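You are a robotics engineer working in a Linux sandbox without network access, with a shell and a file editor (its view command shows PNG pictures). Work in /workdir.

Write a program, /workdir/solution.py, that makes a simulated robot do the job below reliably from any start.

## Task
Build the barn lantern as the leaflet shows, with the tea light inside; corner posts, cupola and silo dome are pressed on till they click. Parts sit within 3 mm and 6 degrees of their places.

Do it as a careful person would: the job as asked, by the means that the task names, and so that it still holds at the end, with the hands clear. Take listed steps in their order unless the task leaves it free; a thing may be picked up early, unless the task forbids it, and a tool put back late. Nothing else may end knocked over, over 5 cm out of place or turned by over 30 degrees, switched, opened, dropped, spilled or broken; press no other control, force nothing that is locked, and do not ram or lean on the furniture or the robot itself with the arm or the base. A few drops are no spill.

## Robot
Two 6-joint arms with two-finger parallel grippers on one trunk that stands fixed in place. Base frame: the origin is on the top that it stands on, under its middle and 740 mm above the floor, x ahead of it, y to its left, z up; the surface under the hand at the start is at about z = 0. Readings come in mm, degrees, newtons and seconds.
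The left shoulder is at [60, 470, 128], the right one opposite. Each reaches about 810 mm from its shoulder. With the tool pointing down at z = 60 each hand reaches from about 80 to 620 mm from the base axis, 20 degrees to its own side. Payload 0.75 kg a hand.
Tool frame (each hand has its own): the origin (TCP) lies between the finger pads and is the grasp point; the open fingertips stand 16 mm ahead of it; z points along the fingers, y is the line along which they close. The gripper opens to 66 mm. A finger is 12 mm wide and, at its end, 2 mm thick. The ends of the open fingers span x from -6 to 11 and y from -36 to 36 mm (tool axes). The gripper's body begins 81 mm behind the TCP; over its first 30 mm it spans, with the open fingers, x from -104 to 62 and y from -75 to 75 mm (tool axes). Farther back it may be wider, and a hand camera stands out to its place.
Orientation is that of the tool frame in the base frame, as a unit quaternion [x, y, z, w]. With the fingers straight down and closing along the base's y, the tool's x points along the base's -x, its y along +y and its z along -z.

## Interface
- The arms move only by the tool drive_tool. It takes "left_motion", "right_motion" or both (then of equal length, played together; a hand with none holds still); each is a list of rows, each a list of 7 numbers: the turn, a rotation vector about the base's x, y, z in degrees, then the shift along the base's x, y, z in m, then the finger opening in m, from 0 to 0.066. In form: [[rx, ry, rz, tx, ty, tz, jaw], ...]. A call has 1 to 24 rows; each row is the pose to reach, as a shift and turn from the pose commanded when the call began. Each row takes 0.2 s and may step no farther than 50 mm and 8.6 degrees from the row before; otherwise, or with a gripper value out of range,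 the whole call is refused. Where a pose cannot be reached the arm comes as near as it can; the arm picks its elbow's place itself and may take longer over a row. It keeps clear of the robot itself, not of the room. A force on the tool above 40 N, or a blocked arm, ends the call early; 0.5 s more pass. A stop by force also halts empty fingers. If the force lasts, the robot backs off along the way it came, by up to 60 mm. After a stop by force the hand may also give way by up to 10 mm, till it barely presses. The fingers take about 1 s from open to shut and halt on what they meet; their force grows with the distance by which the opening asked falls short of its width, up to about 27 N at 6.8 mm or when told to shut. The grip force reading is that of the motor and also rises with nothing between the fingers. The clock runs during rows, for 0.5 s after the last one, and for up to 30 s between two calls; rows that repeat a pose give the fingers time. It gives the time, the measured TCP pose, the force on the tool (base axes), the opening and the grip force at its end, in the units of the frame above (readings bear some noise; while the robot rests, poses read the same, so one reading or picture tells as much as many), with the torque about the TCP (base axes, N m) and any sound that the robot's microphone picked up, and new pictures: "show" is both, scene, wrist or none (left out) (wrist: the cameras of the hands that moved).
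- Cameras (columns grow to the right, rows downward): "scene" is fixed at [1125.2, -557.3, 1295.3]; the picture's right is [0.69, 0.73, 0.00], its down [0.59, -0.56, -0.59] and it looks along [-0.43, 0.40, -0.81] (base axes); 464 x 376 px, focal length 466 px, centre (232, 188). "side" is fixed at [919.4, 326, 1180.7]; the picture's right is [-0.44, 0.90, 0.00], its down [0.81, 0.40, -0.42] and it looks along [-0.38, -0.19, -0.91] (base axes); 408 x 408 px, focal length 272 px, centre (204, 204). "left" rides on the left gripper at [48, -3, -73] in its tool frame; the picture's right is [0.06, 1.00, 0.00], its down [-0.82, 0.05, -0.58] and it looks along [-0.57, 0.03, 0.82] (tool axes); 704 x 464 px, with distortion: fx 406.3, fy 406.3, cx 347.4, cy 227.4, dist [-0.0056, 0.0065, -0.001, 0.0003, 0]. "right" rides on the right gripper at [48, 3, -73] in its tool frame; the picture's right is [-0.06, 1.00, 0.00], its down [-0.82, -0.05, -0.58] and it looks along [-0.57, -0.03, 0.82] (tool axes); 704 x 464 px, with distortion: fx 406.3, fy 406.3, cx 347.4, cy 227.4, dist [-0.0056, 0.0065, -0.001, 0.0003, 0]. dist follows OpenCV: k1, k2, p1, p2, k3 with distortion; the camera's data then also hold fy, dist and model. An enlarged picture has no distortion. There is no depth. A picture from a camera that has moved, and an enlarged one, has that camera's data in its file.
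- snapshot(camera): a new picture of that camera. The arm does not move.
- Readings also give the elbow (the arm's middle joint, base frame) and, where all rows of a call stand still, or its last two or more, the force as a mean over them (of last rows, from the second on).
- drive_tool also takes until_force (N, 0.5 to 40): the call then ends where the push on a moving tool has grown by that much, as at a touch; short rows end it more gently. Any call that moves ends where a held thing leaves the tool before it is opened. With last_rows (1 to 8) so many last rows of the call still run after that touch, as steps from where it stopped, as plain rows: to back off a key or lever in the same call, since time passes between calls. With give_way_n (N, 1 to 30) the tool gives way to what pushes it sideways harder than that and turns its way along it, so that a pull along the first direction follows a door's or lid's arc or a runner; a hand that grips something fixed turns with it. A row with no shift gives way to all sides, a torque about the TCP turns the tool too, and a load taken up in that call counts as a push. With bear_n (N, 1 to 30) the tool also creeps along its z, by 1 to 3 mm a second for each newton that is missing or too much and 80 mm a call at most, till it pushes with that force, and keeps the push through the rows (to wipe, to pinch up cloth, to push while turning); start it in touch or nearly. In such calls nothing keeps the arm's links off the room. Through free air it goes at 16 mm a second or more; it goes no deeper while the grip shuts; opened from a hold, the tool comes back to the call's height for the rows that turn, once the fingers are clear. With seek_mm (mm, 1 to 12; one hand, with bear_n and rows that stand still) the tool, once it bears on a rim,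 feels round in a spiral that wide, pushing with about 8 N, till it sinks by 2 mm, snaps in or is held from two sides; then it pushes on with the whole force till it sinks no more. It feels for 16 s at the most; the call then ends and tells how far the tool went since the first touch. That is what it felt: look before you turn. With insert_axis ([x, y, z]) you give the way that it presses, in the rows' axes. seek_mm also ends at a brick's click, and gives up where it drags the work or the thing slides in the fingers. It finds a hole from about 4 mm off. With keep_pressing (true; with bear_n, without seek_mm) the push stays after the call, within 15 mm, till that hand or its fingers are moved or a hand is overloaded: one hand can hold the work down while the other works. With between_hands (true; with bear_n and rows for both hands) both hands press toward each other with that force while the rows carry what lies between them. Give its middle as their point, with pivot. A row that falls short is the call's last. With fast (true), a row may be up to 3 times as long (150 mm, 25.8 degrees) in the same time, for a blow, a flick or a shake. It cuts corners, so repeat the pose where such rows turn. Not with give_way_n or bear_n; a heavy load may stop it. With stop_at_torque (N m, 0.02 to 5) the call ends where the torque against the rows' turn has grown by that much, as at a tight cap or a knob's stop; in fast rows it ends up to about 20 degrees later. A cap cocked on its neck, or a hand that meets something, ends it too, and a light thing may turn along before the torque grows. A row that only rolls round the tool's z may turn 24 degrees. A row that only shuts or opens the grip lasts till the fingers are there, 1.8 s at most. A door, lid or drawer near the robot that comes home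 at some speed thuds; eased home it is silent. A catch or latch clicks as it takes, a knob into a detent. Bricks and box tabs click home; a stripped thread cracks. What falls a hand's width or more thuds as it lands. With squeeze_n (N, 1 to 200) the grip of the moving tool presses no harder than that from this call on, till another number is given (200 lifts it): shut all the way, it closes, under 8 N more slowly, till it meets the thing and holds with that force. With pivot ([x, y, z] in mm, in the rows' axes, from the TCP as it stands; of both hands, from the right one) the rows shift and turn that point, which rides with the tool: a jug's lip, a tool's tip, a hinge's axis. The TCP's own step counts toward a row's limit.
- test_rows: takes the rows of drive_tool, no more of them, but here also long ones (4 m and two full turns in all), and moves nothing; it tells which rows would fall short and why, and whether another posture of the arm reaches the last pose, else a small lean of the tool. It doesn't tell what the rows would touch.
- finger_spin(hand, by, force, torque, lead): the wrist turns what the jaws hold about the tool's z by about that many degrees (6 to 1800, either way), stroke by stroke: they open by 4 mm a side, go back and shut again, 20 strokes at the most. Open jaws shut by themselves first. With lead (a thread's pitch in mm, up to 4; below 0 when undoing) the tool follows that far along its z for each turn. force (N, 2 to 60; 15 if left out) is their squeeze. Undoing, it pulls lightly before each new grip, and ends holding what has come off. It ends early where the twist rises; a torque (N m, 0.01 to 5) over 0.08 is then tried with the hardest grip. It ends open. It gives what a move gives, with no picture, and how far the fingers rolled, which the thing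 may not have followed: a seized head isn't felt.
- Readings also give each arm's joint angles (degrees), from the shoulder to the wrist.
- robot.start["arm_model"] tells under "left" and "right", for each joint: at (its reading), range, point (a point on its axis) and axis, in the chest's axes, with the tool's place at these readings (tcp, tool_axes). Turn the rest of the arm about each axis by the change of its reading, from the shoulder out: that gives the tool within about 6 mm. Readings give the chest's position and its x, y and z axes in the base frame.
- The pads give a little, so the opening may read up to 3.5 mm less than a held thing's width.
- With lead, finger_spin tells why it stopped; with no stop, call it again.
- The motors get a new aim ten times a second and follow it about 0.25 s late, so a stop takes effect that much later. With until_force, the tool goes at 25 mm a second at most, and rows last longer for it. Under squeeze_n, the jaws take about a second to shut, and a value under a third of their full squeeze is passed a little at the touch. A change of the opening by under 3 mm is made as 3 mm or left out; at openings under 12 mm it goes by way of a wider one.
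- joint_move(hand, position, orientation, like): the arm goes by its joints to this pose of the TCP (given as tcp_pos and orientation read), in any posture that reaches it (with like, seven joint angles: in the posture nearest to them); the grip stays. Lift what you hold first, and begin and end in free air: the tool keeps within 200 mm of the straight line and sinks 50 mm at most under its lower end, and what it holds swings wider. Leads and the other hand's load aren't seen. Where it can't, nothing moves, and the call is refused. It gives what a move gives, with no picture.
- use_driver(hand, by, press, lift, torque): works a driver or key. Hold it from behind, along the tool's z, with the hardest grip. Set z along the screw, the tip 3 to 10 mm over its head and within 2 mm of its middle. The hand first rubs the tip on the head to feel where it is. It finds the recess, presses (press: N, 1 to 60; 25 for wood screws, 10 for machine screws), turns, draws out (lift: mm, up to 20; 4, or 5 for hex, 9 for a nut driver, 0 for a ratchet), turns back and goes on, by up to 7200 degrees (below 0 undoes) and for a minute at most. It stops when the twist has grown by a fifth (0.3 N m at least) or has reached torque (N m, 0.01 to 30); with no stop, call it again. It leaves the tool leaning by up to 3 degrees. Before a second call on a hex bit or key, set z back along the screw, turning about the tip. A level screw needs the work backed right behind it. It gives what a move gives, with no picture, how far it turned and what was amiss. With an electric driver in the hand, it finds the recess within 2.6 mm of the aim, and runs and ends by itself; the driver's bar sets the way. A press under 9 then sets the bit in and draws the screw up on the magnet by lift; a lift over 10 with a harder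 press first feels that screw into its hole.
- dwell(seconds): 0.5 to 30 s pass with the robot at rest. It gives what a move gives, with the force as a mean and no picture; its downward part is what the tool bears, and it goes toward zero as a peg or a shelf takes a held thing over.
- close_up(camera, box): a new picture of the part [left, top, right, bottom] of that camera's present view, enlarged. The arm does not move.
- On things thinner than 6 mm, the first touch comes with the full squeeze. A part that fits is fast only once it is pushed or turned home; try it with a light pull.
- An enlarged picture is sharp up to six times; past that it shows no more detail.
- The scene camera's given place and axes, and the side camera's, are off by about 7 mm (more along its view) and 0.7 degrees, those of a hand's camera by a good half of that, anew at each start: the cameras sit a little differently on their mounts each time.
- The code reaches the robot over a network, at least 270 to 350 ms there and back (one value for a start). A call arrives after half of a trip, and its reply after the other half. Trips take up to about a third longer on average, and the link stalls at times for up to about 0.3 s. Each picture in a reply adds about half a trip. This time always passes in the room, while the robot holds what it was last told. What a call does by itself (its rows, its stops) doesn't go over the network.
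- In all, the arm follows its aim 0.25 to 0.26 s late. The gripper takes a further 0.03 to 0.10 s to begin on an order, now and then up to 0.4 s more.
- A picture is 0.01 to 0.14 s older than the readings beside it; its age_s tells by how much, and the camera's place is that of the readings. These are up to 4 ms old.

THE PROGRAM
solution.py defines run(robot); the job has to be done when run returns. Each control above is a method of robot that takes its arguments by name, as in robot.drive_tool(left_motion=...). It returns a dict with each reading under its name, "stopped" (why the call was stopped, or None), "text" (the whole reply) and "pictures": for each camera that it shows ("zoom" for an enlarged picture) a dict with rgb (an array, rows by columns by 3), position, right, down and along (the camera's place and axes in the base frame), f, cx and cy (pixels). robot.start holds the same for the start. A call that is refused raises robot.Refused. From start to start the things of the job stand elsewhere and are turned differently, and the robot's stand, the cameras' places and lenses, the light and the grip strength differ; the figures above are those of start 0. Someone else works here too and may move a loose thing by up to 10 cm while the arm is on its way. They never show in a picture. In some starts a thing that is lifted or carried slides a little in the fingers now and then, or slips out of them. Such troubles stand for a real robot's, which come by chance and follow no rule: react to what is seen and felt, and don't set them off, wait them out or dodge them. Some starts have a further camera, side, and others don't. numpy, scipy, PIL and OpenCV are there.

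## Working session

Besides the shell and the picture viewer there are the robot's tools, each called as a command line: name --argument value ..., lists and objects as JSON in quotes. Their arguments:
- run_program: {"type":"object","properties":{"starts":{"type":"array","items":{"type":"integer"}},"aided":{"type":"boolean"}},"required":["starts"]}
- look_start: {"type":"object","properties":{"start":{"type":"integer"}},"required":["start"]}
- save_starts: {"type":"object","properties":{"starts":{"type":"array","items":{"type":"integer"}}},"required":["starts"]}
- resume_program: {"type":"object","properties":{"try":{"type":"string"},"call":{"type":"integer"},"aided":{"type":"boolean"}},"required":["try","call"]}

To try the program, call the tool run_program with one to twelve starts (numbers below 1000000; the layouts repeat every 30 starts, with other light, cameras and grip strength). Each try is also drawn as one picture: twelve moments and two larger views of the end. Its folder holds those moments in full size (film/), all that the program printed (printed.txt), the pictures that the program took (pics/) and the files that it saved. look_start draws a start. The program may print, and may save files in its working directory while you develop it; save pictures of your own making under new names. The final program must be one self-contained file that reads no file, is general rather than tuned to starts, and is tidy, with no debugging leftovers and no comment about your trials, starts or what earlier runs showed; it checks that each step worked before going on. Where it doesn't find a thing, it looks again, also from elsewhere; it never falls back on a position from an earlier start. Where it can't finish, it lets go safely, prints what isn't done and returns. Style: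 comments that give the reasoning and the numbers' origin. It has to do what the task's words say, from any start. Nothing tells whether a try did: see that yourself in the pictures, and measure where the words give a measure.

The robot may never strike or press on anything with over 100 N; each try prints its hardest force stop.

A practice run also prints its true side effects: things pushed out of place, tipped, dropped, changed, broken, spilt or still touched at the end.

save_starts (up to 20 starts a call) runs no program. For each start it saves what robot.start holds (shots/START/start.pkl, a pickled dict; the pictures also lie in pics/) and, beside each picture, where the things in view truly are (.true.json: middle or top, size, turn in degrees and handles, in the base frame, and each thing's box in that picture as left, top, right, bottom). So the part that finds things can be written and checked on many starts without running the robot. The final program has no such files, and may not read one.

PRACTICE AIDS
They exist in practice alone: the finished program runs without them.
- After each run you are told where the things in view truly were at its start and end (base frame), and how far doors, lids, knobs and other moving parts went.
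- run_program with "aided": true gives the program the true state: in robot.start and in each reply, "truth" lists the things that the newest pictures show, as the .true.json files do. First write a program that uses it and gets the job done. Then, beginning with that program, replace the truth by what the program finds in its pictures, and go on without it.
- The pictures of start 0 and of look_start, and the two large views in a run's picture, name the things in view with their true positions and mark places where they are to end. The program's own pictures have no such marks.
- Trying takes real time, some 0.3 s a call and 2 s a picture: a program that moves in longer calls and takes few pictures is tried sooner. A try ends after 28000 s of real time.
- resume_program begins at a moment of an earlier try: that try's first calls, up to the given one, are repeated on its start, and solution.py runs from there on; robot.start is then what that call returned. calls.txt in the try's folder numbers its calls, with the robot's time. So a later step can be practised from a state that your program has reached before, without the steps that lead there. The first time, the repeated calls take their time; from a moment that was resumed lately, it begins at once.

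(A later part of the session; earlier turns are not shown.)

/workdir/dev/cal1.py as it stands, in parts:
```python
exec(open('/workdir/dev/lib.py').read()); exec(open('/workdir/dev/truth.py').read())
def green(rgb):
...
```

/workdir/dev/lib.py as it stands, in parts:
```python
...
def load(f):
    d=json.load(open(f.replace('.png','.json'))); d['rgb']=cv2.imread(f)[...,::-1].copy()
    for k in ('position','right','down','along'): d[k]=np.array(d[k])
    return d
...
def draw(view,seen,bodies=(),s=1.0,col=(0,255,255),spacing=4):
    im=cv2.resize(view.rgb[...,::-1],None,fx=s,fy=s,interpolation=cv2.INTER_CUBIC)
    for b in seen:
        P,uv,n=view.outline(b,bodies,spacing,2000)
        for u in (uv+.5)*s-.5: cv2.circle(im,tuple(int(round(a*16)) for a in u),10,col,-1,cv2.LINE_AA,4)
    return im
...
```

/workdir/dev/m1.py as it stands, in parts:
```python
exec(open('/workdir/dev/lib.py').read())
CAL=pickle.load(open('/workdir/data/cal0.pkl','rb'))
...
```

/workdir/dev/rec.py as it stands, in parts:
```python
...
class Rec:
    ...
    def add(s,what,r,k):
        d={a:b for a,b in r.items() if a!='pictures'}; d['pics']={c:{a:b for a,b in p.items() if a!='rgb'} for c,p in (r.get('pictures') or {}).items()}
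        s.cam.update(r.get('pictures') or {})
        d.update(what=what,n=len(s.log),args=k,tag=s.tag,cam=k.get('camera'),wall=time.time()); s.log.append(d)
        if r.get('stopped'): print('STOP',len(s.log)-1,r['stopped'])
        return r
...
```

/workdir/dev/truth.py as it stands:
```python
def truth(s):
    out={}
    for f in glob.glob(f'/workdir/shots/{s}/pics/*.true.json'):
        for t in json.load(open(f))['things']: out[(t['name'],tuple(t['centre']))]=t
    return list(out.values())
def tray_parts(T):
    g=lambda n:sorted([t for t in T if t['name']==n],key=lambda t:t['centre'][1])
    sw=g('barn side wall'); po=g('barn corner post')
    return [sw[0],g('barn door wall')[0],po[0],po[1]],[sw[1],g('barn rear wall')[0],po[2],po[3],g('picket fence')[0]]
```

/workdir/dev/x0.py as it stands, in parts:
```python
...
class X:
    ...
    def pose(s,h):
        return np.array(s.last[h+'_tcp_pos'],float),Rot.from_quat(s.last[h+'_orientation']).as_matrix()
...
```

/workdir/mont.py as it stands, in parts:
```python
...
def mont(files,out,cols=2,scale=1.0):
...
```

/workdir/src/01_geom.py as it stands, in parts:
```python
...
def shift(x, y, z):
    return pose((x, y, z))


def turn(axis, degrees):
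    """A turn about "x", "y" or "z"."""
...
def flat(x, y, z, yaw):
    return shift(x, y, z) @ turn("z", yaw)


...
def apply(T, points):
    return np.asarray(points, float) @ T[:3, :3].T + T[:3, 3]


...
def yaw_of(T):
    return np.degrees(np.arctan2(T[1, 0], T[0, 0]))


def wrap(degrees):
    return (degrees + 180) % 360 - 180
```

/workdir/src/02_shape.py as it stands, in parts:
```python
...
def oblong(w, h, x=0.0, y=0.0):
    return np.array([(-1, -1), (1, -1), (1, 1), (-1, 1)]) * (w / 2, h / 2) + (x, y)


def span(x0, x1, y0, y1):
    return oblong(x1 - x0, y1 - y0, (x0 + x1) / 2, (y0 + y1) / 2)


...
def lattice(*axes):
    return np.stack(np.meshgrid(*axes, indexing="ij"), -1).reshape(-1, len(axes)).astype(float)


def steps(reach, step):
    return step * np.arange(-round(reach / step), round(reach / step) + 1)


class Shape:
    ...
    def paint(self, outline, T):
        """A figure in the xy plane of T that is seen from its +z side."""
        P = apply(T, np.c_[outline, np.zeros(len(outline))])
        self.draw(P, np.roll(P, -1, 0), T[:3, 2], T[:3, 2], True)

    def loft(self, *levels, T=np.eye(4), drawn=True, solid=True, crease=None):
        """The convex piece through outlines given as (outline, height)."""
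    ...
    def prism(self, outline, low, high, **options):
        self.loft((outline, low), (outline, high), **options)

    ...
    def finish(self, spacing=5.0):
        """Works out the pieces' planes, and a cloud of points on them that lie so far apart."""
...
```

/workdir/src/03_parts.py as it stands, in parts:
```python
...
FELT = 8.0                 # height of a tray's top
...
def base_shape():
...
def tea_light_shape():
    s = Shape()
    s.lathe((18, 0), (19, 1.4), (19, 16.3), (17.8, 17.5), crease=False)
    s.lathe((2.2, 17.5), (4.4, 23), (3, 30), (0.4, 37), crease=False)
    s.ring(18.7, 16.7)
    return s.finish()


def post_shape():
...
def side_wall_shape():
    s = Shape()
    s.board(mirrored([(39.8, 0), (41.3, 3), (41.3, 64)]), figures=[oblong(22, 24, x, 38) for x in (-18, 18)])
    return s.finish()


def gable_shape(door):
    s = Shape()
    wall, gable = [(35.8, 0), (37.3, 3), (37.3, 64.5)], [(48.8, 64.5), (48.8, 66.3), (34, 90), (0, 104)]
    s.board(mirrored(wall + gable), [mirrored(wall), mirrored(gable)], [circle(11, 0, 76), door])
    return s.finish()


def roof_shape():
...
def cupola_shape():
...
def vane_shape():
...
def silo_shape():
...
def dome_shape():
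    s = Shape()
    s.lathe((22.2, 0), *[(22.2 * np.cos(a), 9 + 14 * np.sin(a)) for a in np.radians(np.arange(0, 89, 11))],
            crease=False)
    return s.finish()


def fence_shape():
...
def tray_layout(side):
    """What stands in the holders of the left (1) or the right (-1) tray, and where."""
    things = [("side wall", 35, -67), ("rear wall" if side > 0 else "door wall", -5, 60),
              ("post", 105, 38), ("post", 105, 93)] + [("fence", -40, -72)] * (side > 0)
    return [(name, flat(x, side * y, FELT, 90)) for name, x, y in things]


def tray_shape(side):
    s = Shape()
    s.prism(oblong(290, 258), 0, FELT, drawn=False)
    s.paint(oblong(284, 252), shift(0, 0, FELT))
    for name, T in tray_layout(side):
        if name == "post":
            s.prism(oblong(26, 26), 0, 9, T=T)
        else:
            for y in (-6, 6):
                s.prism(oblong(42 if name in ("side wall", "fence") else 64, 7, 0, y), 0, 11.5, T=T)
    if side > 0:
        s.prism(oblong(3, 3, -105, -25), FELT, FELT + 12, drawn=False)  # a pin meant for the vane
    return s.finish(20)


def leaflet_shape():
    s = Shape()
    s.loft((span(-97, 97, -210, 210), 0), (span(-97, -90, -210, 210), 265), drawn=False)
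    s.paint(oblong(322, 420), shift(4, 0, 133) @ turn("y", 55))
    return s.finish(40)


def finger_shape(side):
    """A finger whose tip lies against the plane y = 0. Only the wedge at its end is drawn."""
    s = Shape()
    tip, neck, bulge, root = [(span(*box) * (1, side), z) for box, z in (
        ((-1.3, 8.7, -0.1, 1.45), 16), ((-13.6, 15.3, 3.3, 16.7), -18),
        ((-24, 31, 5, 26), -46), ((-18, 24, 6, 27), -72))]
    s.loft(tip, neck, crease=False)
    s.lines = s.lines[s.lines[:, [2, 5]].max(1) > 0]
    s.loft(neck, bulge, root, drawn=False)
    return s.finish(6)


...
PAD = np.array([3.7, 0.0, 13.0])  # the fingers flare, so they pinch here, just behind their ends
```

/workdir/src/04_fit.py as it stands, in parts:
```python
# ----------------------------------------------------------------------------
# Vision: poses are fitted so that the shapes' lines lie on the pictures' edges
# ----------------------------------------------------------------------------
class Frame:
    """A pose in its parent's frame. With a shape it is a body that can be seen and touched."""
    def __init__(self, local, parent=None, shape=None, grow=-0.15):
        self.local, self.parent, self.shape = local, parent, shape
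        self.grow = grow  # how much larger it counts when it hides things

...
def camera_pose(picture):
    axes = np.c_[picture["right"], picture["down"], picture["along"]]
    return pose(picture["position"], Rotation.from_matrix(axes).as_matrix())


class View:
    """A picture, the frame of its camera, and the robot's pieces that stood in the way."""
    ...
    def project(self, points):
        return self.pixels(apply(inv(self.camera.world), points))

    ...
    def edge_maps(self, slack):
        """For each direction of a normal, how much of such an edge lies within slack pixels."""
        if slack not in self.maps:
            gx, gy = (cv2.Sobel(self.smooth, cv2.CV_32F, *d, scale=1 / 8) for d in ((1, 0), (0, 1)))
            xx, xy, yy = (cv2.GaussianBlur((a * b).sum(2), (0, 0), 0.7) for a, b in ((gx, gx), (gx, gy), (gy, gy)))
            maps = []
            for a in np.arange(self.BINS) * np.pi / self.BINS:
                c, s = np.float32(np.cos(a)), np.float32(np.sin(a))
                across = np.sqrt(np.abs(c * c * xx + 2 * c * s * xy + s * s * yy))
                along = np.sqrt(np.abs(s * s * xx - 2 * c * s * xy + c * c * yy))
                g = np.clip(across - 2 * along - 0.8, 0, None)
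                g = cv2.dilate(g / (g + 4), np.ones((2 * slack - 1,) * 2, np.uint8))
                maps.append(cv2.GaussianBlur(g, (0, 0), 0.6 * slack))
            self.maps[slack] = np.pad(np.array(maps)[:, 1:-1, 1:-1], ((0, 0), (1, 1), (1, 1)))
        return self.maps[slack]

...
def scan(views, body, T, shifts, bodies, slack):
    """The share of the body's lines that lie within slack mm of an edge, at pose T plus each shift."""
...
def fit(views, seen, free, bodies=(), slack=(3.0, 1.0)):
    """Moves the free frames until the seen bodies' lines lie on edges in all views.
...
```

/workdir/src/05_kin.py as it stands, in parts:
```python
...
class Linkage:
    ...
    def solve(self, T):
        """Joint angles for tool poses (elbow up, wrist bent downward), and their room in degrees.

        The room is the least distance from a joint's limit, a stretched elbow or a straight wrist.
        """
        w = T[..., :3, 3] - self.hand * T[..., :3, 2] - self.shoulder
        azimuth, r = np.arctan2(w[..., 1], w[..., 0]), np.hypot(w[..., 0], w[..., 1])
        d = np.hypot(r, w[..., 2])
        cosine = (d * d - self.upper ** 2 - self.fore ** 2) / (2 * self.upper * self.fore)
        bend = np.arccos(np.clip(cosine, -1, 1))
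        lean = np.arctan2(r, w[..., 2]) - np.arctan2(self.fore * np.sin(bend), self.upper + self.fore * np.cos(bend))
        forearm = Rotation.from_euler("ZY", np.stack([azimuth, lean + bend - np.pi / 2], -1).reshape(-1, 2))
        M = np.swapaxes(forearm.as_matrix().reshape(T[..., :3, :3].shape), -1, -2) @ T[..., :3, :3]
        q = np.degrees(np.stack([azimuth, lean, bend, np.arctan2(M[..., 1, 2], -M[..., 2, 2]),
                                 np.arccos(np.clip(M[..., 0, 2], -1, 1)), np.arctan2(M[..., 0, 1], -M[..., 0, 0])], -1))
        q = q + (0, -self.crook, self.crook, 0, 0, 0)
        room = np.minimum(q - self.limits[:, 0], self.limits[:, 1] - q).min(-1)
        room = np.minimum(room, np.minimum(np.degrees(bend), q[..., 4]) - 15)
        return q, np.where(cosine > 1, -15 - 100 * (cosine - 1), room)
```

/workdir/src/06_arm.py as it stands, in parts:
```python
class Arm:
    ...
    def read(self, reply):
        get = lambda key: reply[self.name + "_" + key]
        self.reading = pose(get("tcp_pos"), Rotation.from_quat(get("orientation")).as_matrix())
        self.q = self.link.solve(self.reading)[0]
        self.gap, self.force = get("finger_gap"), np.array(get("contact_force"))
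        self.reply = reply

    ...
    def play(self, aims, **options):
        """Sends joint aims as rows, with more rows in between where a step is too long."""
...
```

View /workdir/tmp/o.png

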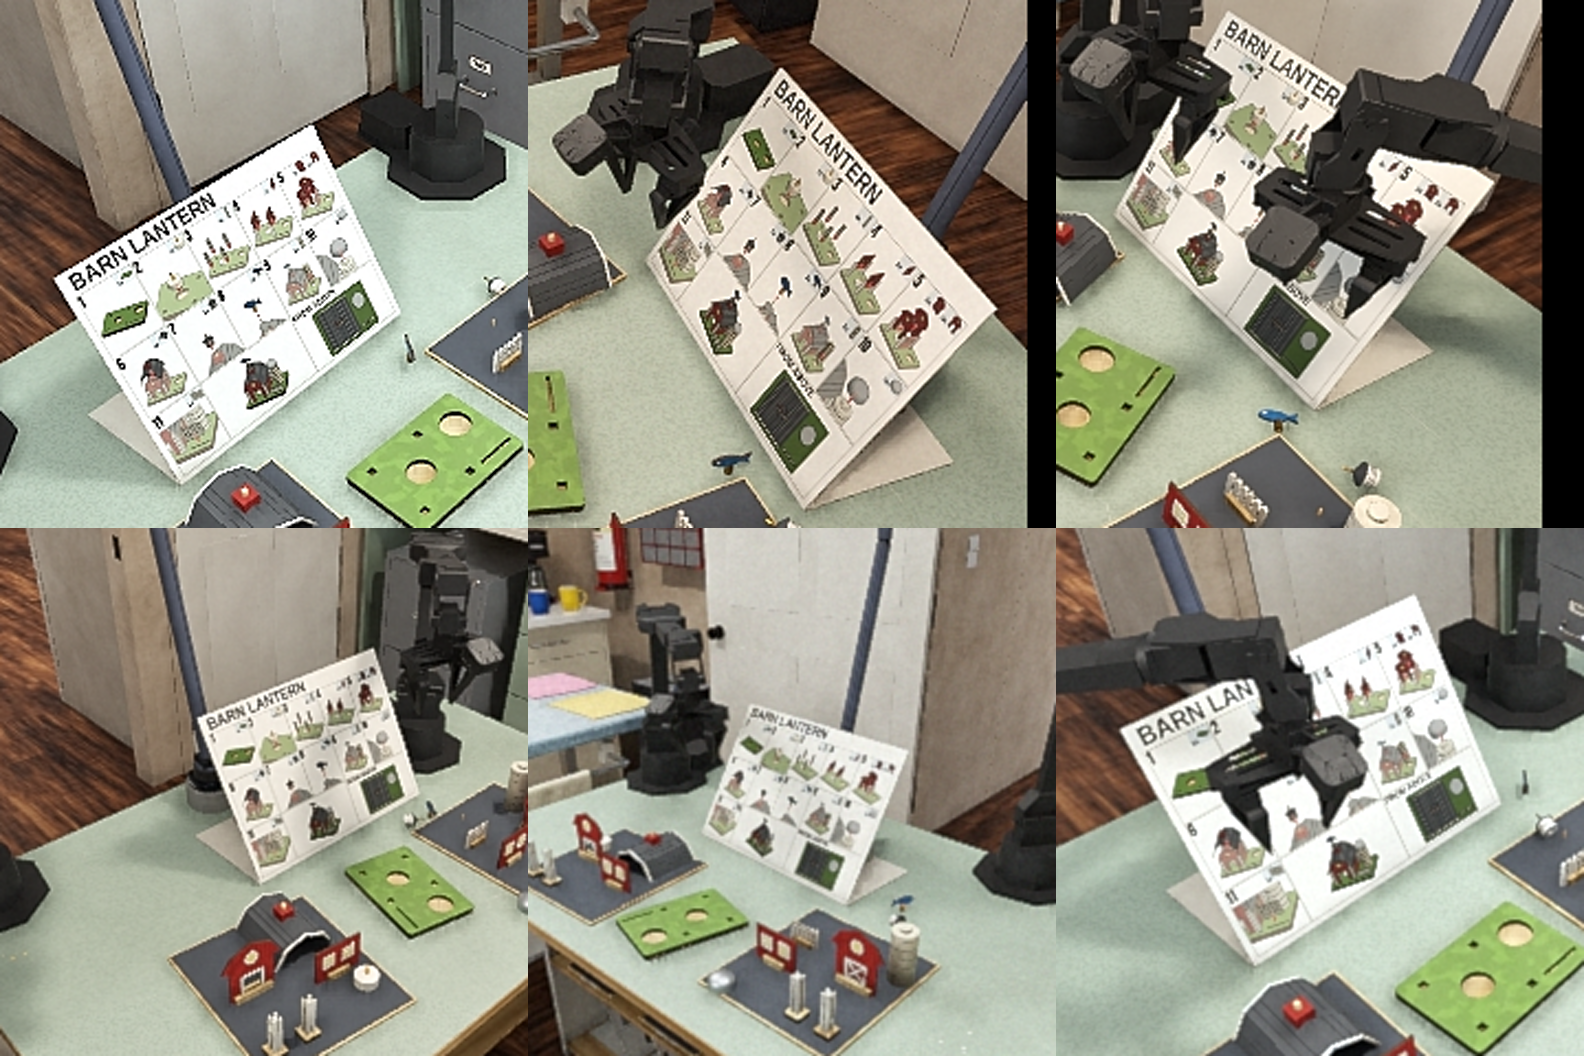

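```bash
cd /workdir && python3 - <<'E'
import re
s=open('src/03_parts.py').read()
s=s.replace("s.prism(oblong(290, 258), 0, FELT, drawn=False)\n    s.paint(oblong(284, 252), shift(0, 0, FELT))","s.prism(oblong(290, 260), 0, FELT, drawn=False)\n    s.paint(oblong(284, 254), shift(0, 0, FELT))")
open('src/03_parts.py','w').write(s)
s=open('src/05_kin.py').read()
old=s[s.index("        forearm = Rotation.from_euler"):s.index("        q = np.degrees(np.stack([azimuth")]
new='''        ca, sa, cp, sp = np.cos(azimuth), np.sin(azimuth), np.sin(lean + bend), -np.cos(lean + bend)
        forearm = np.stack([ca * cp, sa * cp, -sp, -sa, ca, 0 * ca, ca * sp, sa * sp, cp], -1)
        M = forearm.reshape(T[..., :3, :3].shape) @ T[..., :3, :3]  # the tool's axes, seen from the forearm
'''
s=s.replace(old,new)
open('src/05_kin.py','w').write(s)
E
cat >> src/04_fit.py <<'E'


def agreement(report, body):
    """The share of the body's lines that fit found on edges; few points count for less."""
    counts = np.array([v for (b, _), v in report.items() if b is body] + [(6, 0.0)])
    return counts.prod(1).sum() / counts[:, 0].sum()


def search(views, body, turns, places, bodies, slack, play, tile=130.0, tries=6):
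    """Tries the body with each turn at each place, fits the likeliest and returns them, best first."""
    hints = []
    tiles = np.floor((places[:, :2] - places[:, :2].min(0)) / tile) @ (1, 1000)
    for here, R in itertools.product([places[tiles == t] for t in np.unique(tiles)], turns):
        scores = scan(views, body, pose(here.mean(0)) @ R, here - here.mean(0), (), slack)
        hints.append((scores.max(), pose(here[scores.argmax()]) @ R))
    results, tried = [], []
    for _, T in sorted(hints, key=lambda hint: -hint[0]):
        corners = apply(T, body.shape.corners)
        if len(tried) < tries and all(np.abs(corners - other).max() > 4 * slack for other in tried):
            tried.append(corners)
            ghost, others = Frame(T, None, body.shape), [b for b in bodies if b is not body]
            share = agreement(fit(views, [ghost], {ghost: play(T)}, others, (2 * slack, slack / 2)), ghost)
            results.append((scan(views, body, ghost.world, np.zeros((1, 3)), others, 0)[0], share, ghost.world))
    return sorted(results, key=lambda result: -result[0])
E
cat > tmp/a.py <<'E'
exec(open('/workdir/dev/lib.py').read()); exec(open('/workdir/dev/truth.py').read())
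SH={'post':post_shape(),'side wall':side_wall_shape(),'door wall':gable_shape(span(-19.5,19.5,0,45.5)),'rear wall':gable_shape(span(-19,19,10,48)),'fence':fence_shape()}
def laden(side):
    s=Shape(); s.add(tray_shape(side),np.eye(4))
    for n,T in tray_layout(side): s.add(SH[n],T)
    return s.finish(20)
B,LF,TR=base_shape(),leaflet_shape(),{s:laden(s) for s in (-1,1)}
flatp=lambda T:[15,15,.01,.01,.01,5]
ims=[]
for s in range(20):
    d=pickle.load(open(f'shots/{s}/start.pkl','rb')); p=d['pictures']['scene']; v=View(p,Frame(camera_pose(p))); t0=time.time(); out=[]; seen=[]
    for sh,c,r,yaws in ((B,(510,0),(170,260),steps(180,7.5)),(LF,(210,0),(130,220),steps(30,3)),(TR[-1],(520,-300),(150,240),steps(32,4)),(TR[1],(520,300),(150,240),steps(32,4))):
        b=Frame(np.eye(4),None,sh); res=search([v],b,[turn('z',y) for y in yaws],lattice(c[0]+steps(r[0],7),c[1]+steps(r[1],7),[0]),[],6,flatp,tile=600)
        b.local=res[0][2]; seen.append(b); other=[r_[0] for r_ in res if np.linalg.norm(r_[2][:2,3]-b.local[:2,3])>25]
        out.append('%.2f/%.2f(%.2f) %4.0f %4.0f %4.0f'%(res[0][0],res[0][1],max(other+[0]),*b.local[:2,3],yaw_of(b.local)))
    t=[t for t in truth(s) if 'base' in t['name']][0]
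    print(s,'|'.join(out),'base err',(seen[0].local[:2,3]-t['centre'][:2]).round(),round(wrap(yaw_of(seen[0].local)-t['yaw'])),'%.1fs'%(time.time()-t0))
    ims.append(draw(v,seen,seen,1,spacing=4))
mont(ims[:12],'tmp/o.png',4,1)
E
python3 tmp/a.py
```

```text
0 0.53/0.91(0.27)  491   -3 -146|0.53/0.72(0.16)  201   -8   -9|0.50/0.87(0.24)  487 -310   12|0.35/0.86(0.00)  509  281   -4 base err [-17.   1.] 0 1.2s
1 0.62/0.91(0.29)  539   -5   93|0.55/0.75(0.48)  251  -59    5|0.51/0.87(0.15)  529 -280    0|0.46/0.87(0.16)  517  265    3 base err [6. 6.] -1 0.9s
2 0.61/0.93(0.29)  468   84 -103|0.44/0.73(0.32)  198   62   -7|0.48/0.85(0.11)  481 -221    0|0.39/0.86(0.21)  532  356   -7 base err [ 1. -5.] 0 1.0s
3 0.54/0.90(0.34)  525  135 -157|0.56/0.73(0.48)  171   20   -1|0.42/0.85(0.20)  490 -176    9|0.39/0.86(0.29)  429  391    5 base err [-9. 33.] 0 0.9s
4 0.52/0.92(0.30)  554  -19 -114|0.45/0.70(0.41)  234   24  -10|0.44/0.91(0.34)  451 -295    6|0.45/0.88(0.14)  511  260   -6 base err [10. 22.] 0 0.8s
5 0.58/0.93(0.38)  464   65  -24|0.50/0.71(0.31)  217   58   -2|0.40/0.82(0.24)  502 -242   13|0.46/0.84(0.20)  483  341   -1 base err [10. -1.] 1 0.9s
6 0.62/0.93(0.29)  457 -124 -169|0.47/0.68(0.42)  124 -109  -16|0.38/0.49(0.36)  657 -348  -14|0.47/0.87(0.06)  514  155  -15 base err [-13. -13.] 0 0.8s
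7 0.61/0.92(0.33)  498    4 -177|0.46/0.70(0.38)  193   26   15|0.38/0.84(0.20)  552 -281   15|0.46/0.86(0.16)  471  292    5 base err [-2. -6.] 0 1.1s
8 0.56/0.87(0.37)  421  145   -4|0.57/0.81(0.30)  168  131    9|0.45/0.86(0.17)  484 -135    3|0.35/0.85(0.17)  409  409   10 base err [-15.  -5.] -2 0.9s
9 0.55/0.88(0.28)  449  -43  173|0.46/0.75(0.31)  159   43   -9|0.41/0.85(0.33)  415 -274   -6|0.48/0.85(0.16)  515  256  -10 base err [-11.  12.] 1 1.0s
10 0.53/0.84(0.36)  559  -14  -23|0.54/0.83(0.53)  212   11  -10|0.35/0.83(0.22)  484 -266   -8|0.40/0.85(0.00)  552  270  -11 base err [ -9. -20.] 2 0.8s
11 0.53/0.91(0.33)  477   22  -21|0.52/0.75(0.50)  196  -18   -5|0.50/0.83(0.22)  471 -247  -10|0.34/0.84(0.18)  526  272   -6 base err [-0. -4.] 1 0.9s
12 0.60/0.93(0.27)  480   31   97|0.54/0.72(0.47)  185   34    3|0.47/0.88(0.18)  500 -230    2|0.37/0.74(0.19)  463  299   -0 base err [-4.  4.] 0 0.8s
13 0.56/0.89(0.33)  602   87  173|0.50/0.75(0.30)  282  -28   11|0.44/0.84(0.15)  579 -209   10|0.33/0.85(0.17)  532  326    4 base err [33. -5.] -1 0.8s
14 0.59/0.93(0.35)  571  -69 -163|0.50/0.73(0.26)  230  -27   -8|0.48/0.87(0.00)  457 -339   -5|0.39/0.86(0.00)  561  197   -6 base err [ 12. -12.] 1 0.8s
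15 0.53/0.82(0.24)  567  145 -176|0.46/0.63(0.39)  190  113    2|0.42/0.80(0.17)  530 -158   20|0.29/0.79(0.22)  475  393    4 base err [ 10. -26.] 0 0.9s
16 0.49/0.86(0.34)  573  137  -82|0.57/0.80(0.38)  212   93    1|0.48/0.89(0.19)  510 -147   10|0.37/0.82(0.23)  480  406    6 base err [-9. 44.] 0 0.9s
17 0.62/0.92(0.32)  568  -60   15|0.48/0.78(0.24)  166  -71  -16|0.52/0.83(0.16)  453 -311   -7|0.42/0.88(0.14)  537  248   -9 base err [3. 0.] 1 0.8s
18 0.59/0.92(0.29)  484   97  -71|0.46/0.64(0.42)  154  119    2|0.52/0.85(0.12)  478 -167    7|0.39/0.80(0.00)  440  381    3 base err [  5. -20.] 0 0.9s
19 0.59/0.90(0.00)  573  100  -13|0.50/0.74(0.25)  254  -63    4|0.44/0.83(0.19)  551 -174    7|0.40/0.89(0.23)  495  355    5 base err [13. 12.] 0 0.9s
```

View /workdir/tmp/o.png

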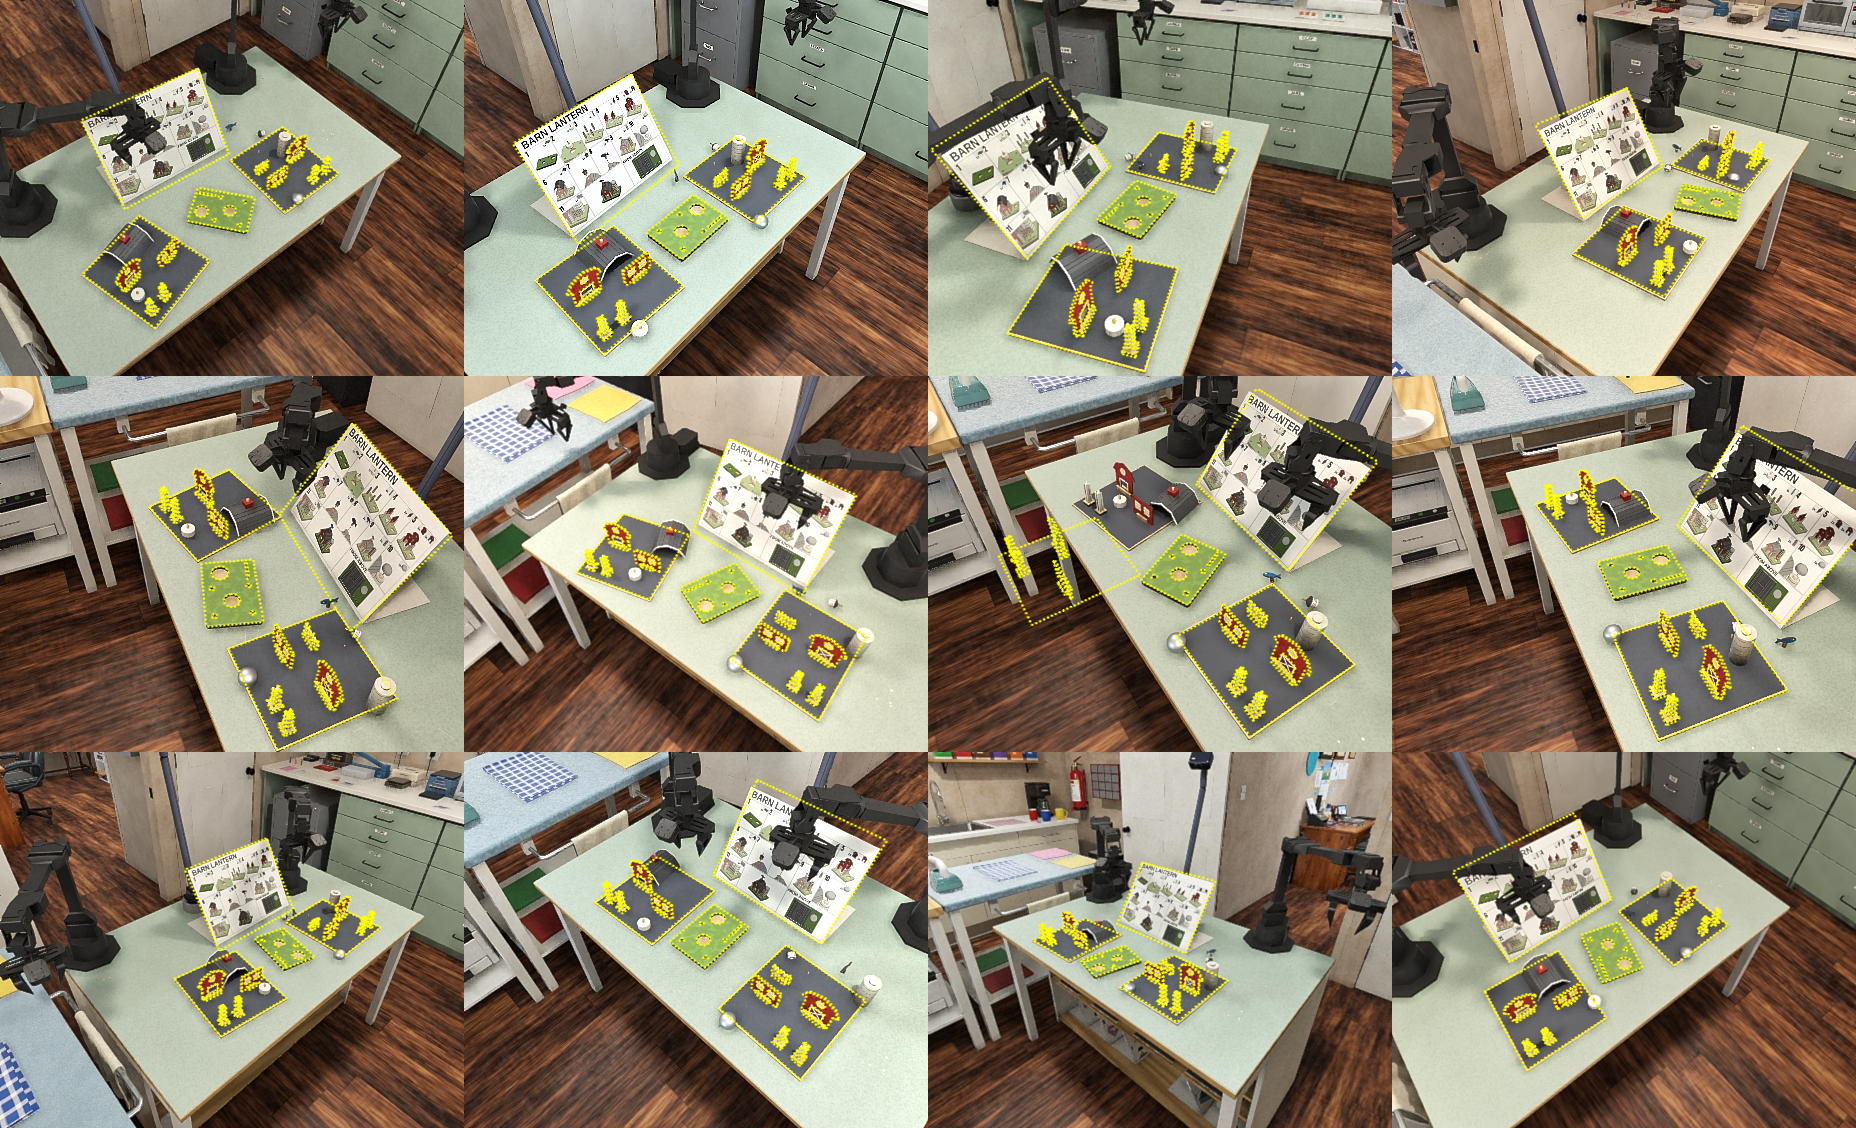

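```bash
cd /workdir && cat > tmp/b.py <<'E'
exec(open('/workdir/dev/lib.py').read()); exec(open('/workdir/dev/truth.py').read())
from scipy.optimize import least_squares
# corners picked from the 2.2x crops: TL,TR,BR,BL, foot corner (left or right)
C={1:([(55,277),(314,123),(401,310),(181,485),(88,414)],0,0,-1),4:([(781,68),(998,314),(806,508),(645,258),(952,461)],1,0,1),8:([(195,717),(373,648),(418,793),(260,881),(195,834)],0,1,-1),10:([(750,703),(908,749),(848,904),(701,835),(907,870)],1,1,1)}
V={};ims=[]
for s,(c,i,j,sg) in C.items():
    p=pickle.load(open(f'shots/{s}/start.pkl','rb'))['pictures']['scene']; v=View(p,Frame(camera_pose(p)))
    u,w=v.project([[200,0,130]])[0].astype(int); V[s]=(v,(np.array(c)-(528*i,528*j)+.5)/2.2-.5+(u-120,w-120),sg)
def res(x):
    H,a,D=x[:3]; o=[]
    for k,(v,uv,sg) in enumerate(V.values()):
        T=flat(*x[3+4*k:7+4*k]); t=np.array([-H*np.cos(a),0,H*np.sin(a)])
        P=np.array([t+(0,-210,0),t+(0,210,0),(0,210,0),(0,-210,0),(-D,sg*210,0)]); o+=list((v.project(apply(T,P))-uv).ravel())+[x[5+4*k]/15]
    return o
r=least_squares(res,[297,1.1,190]+[300,0,0,0]*4); print(r.x,np.degrees(r.x[1]),np.abs(r.fun).max())
for k,(v,uv,sg) in enumerate(list(V.values())[:2]):
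    T=flat(*r.x[3+4*k:7+4*k])@turn('y',np.degrees(r.x[1]))@turn('z',90)
    X,Y=np.meshgrid(np.arange(-220,220,.5),np.arange(310,-10,-.5)); im=cv2.remap(v.rgb[...,::-1].copy(),v.project(apply(T,np.stack([X,Y,0*X],-1))).astype('f'),None,cv2.INTER_CUBIC); ims.append(im)
mont(ims,'tmp/o.png',2,1)
E
python3 tmp/b.py
```

```text
[298.82   1.05 187.64 321.26 -52.39  12.72   5.44 284.42   3.48  -4.96  -9.22 223.23 153.1   -0.07   9.82 315.87  10.51  17.46 -12.77] 59.9759000418849 1.1641388516365614
```

View /workdir/tmp/o.png

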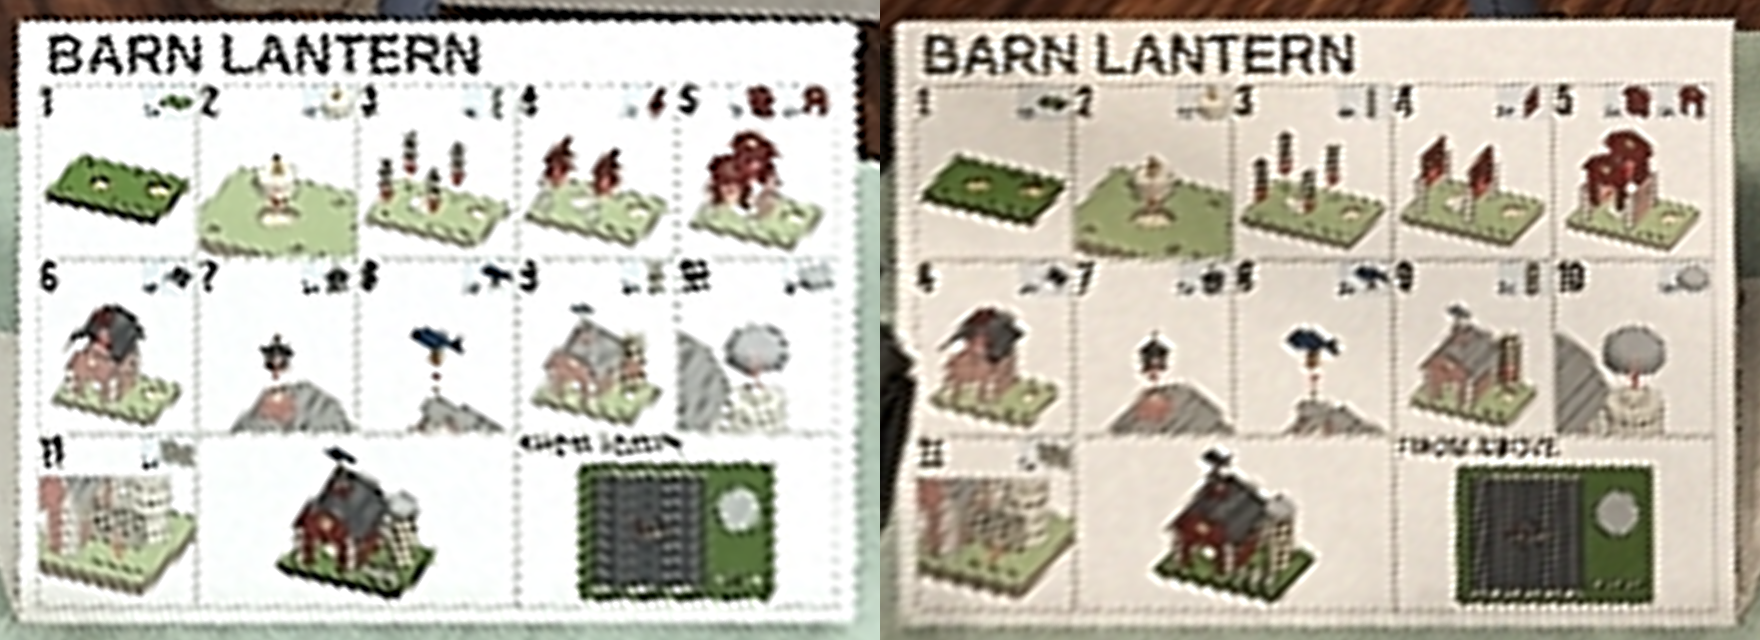

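```bash
cd /workdir && python3 - <<'E'
s=open('src/03_parts.py').read()
old=s[s.index("def leaflet_shape"):s.index("def finger_shape")]
new='''def leaflet_shape():
    """An A3 sheet that leans back from the origin; a row of steps and the dark plan view are drawn."""
    s = Shape()
    s.loft((span(-190, 2, -210, 210), 0), (span(-160, -150, -210, 210), 265), drawn=False)
    for figure in span(-210, 210, 0, 299), span(-200, 200, 93, 180), span(70, 168, 10, 78):
        s.paint(figure, shift(0, 0, 4) @ turn("y", 60) @ turn("z", 90))
    return s.finish(20)


'''
s=s.replace(old,new)
s+='''

class Kind:
    """One sort of part: its shape, how it is pinched, how it may lie and how it goes into its seat.

    ways: in so many turns about its upright it fits alike. entry: how deep it goes in.
    pads: where it may be pinched, as (x, z, cost); closings: from so many sides; width: between the pads.
    falls: the turns from upright in which it can come to rest.
    """
    ROUND = 24

    def __init__(self, shape, ways, entry, width, pads, falls, closings=None, deeper=0.0, clicks=False):
        self.shape, self.ways, self.entry, self.width, self.clicks = shape, ways, entry, width, clicks
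        self.rests = [np.eye(4)] + [turn(axis, degrees) for axis, degrees in falls]
        self.opening = min(width + 20, 66)
        yaws = np.arange(0, 360, 360 // (closings or ways))
        choices = list(itertools.product(range(len(pads)), np.arange(-115, 116, 5), yaws))
        # Tool poses in the part's frame. Those of a family differ only by a turn that leaves the part alike.
        self.grasps = np.array([turn("z", yaw) @ shift(pads[i][0], 0, pads[i][1]) @ turn("y", 180 - tilt)
                                @ pose(-PAD + (0, 0, deeper)) for i, tilt, yaw in choices])
        self.costs = np.array([pads[i][2] for i, _, _ in choices], float)
        family = np.unique([(i, tilt, yaw % (360 // ways)) for i, tilt, yaw in choices], axis=0, return_inverse=True)[1]
        self.families = np.argsort(family.ravel(), kind="stable").reshape(-1, ways)


FLAT_DOWN = [("x", 90)]
GABLE_PADS = [(0, 95, 0), (-20, 82, 0.3), (20, 82, 0.3)]
KIT = {
    "tea light": Kind(tea_light_shape(), Kind.ROUND, 8, 38, [(0, 13, 0), (0, 15, 0.4)], [("y", 90), ("y", 133)]),
    "post": Kind(post_shape(), 4, 8.5, 14, [(0, 62, 0)], [("y", 89)], clicks=True),
    "side wall": Kind(side_wall_shape(), 2, 64, 4, [(0, 56, 0), (-15, 57, 0.5), (15, 57, 0.5)], FLAT_DOWN),
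    "rear wall": Kind(gable_shape(span(-19, 19, 10, 48)), 2, 64, 4, GABLE_PADS, FLAT_DOWN),
    "door wall": Kind(gable_shape(span(-19.5, 19.5, 0, 45.5)), 2, 64, 4, GABLE_PADS, FLAT_DOWN),
    "roof": Kind(roof_shape(), 2, 12, 24, [(0, 54, 0), (0, 56, 0.2)], [("x", 90), ("y", 123), ("y", 135)], 4),
    "cupola": Kind(cupola_shape(), Kind.ROUND, 8.5, 28, [(0, 15.5, 0)], [("y", 78), ("y", 124)], deeper=3,
                   clicks=True),
    "vane": Kind(vane_shape(), 1, 12.5, 4, [(0, 23, 0)], [("x", 98), ("x", -98)], 2),
    "silo": Kind(silo_shape(), Kind.ROUND, 8, 42, [(0, 78, 0), (0, 62, 0.3)], [("y", 90)], deeper=1),
    "dome": Kind(dome_shape(), Kind.ROUND, 7, 44.4, [(0, 7, 0), (0, 8.5, 0.3)], [("y", 180)], clicks=True),
    "fence": Kind(fence_shape(), 2, 8, 4, [(0, 24, 0)], FLAT_DOWN),
}
'''
open('src/03_parts.py','w').write(s)
s=open('src/04_fit.py').read()
s=s.replace('''                maps.append(cv2.GaussianBlur(g, (0, 0), 0.6 * slack))
''','''                # Amid clutter an edge is met by chance, so it counts for less there.
                maps.append(cv2.GaussianBlur(g, (0, 0), 0.6 * slack) - 0.6 * cv2.blur(g, (8 * slack + 9,) * 2))
''')
s=s.replace("        self.grow = grow  # how much larger it counts when it hides things","        self.grow = grow  # how much larger it counts, where it hides things or is to be kept clear of")
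open('src/04_fit.py','w').write(s)
s=open('tmp/a.py').read()
s=s.replace("(LF,(210,0)","(LF,(290,0)").replace("tile=600","tile=250")
open('tmp/a.py','w').write(s)
E
python3 tmp/a.py
```

```text
0 0.40/0.91(0.17)  491   -3 -146|0.46/0.92(0.16)  271  -15   -8|0.38/0.88(0.11)  487 -310   12|0.26/0.84(0.08)  509  282   -5 base err [-17.   1.] 0 1.0s
1 0.44/0.91(0.16)  539   -5   93|0.45/0.92(0.22)  315  -49    6|0.38/0.83(0.12)  530 -281    1|0.34/0.87(0.10)  517  265    3 base err [6. 6.] -1 1.1s
2 0.43/0.93(0.13)  468   84 -103|0.41/0.86(0.18)  294   44   -6|0.36/0.88(0.20)  481 -219   -0|0.28/0.87(0.15)  533  356   -6 base err [ 1. -5.] 0 1.0s
3 0.37/0.90(0.23)  525  135 -157|0.38/0.81(0.21)  257   20    1|0.29/0.76(0.10)  493 -176    6|0.29/0.86(0.15)  429  391    5 base err [-9. 33.] 0 1.0s
4 0.40/0.92(0.19)  554  -19 -114|0.44/0.93(0.23)  291    5   -9|0.32/0.89(0.22)  451 -294    6|0.33/0.87(0.09)  511  260   -7 base err [10. 22.] 0 1.0s
5 0.43/0.93(0.25)  464   65  -24|0.44/0.86(0.22)  283   52   -3|0.29/0.82(0.11)  502 -242   13|0.34/0.83(0.10)  484  342   -1 base err [10. -1.] 1 1.0s
6 0.46/0.93(0.20)  457 -124 -169|0.42/0.86(0.15)  219 -127  -16|0.25/0.74(0.19)  365 -397   -6|0.32/0.89(0.10)  514  156  -15 base err [-13. -13.] 0 0.9s
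7 0.44/0.92(0.21)  498    4 -177|0.40/0.93(0.25)  291   59   12|0.27/0.87(0.17)  552 -281   15|0.33/0.87(0.14)  471  292    4 base err [-2. -6.] 0 0.9s
8 0.40/0.87(0.23)  420  145   -2|0.47/0.87(0.14)  232  149   10|0.33/0.84(0.10)  483 -136    4|0.24/0.82(0.09)  410  408   12 base err [-16.  -5.] 0 0.9s
9 0.40/0.88(0.18)  449  -43  173|0.43/0.90(0.16)  256   32   -9|0.30/0.85(0.18)  415 -274   -6|0.34/0.85(0.03)  515  256  -10 base err [-11.  12.] 1 1.0s
10 0.36/0.86(0.22)  558  -13  -24|0.41/0.82(0.20)  294   -0  -13|0.26/0.82(0.13)  485 -267   -7|0.27/0.85(0.02)  552  271  -10 base err [-10. -19.] 1 0.8s
11 0.39/0.89(0.21)  477   22  -21|0.39/0.90(0.17)  293  -28   -5|0.36/0.83(0.09)  471 -247  -10|0.25/0.69(0.13)  524  276   -9 base err [-0. -4.] 1 0.9s
12 0.43/0.93(0.18)  480   31   97|0.42/0.89(0.00)  259   40    4|0.33/0.88(0.16)  500 -230    2|0.24/0.85(0.14)  462  295    2 base err [-4.  4.] 0 0.9s
13 0.39/0.88(0.20)  602   87  173|0.46/0.90(0.28)  341  -11   11|0.32/0.88(0.07)  579 -207   10|0.24/0.84(0.10)  532  326    5 base err [33. -5.] -1 0.9s
14 0.44/0.93(0.25)  571  -69 -163|0.40/0.90(0.14)  326  -45   -7|0.34/0.87(0.07)  457 -339   -5|0.27/0.86(0.09)  561  197   -6 base err [ 12. -12.] 1 0.9s
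15 0.35/0.82(0.22)  567  145 -176|0.43/0.89(0.27)  289   95    4|0.32/0.80(0.16)  533 -165   20|0.24/0.77(0.17)  476  393    7 base err [ 10. -26.] 0 0.9s
16 0.35/0.86(0.18)  573  137  -82|0.40/0.83(0.23)  283  100   -1|0.33/0.89(0.11)  510 -147   10|0.27/0.88(0.14)  477  409    2 base err [-9. 44.] 0 0.9s
17 0.46/0.92(0.21)  568  -60   15|0.40/0.92(0.16)  269 -105  -12|0.36/0.84(0.08)  452 -311   -7|0.30/0.90(0.14)  537  247   -8 base err [3. 0.] 1 1.0s
18 0.43/0.92(0.20)  483   97  -71|0.45/0.92(0.20)  262  116    5|0.36/0.85(0.07)  478 -167    7|0.27/0.80(0.12)  440  381    3 base err [  4. -20.] 0 1.0s
19 0.40/0.90(0.22)  573  100  -13|0.39/0.90(0.23)  326  -57    5|0.29/0.88(0.08)  549 -173    9|0.30/0.87(0.22)  495  357    5 base err [13. 12.] 0 0.9s
```

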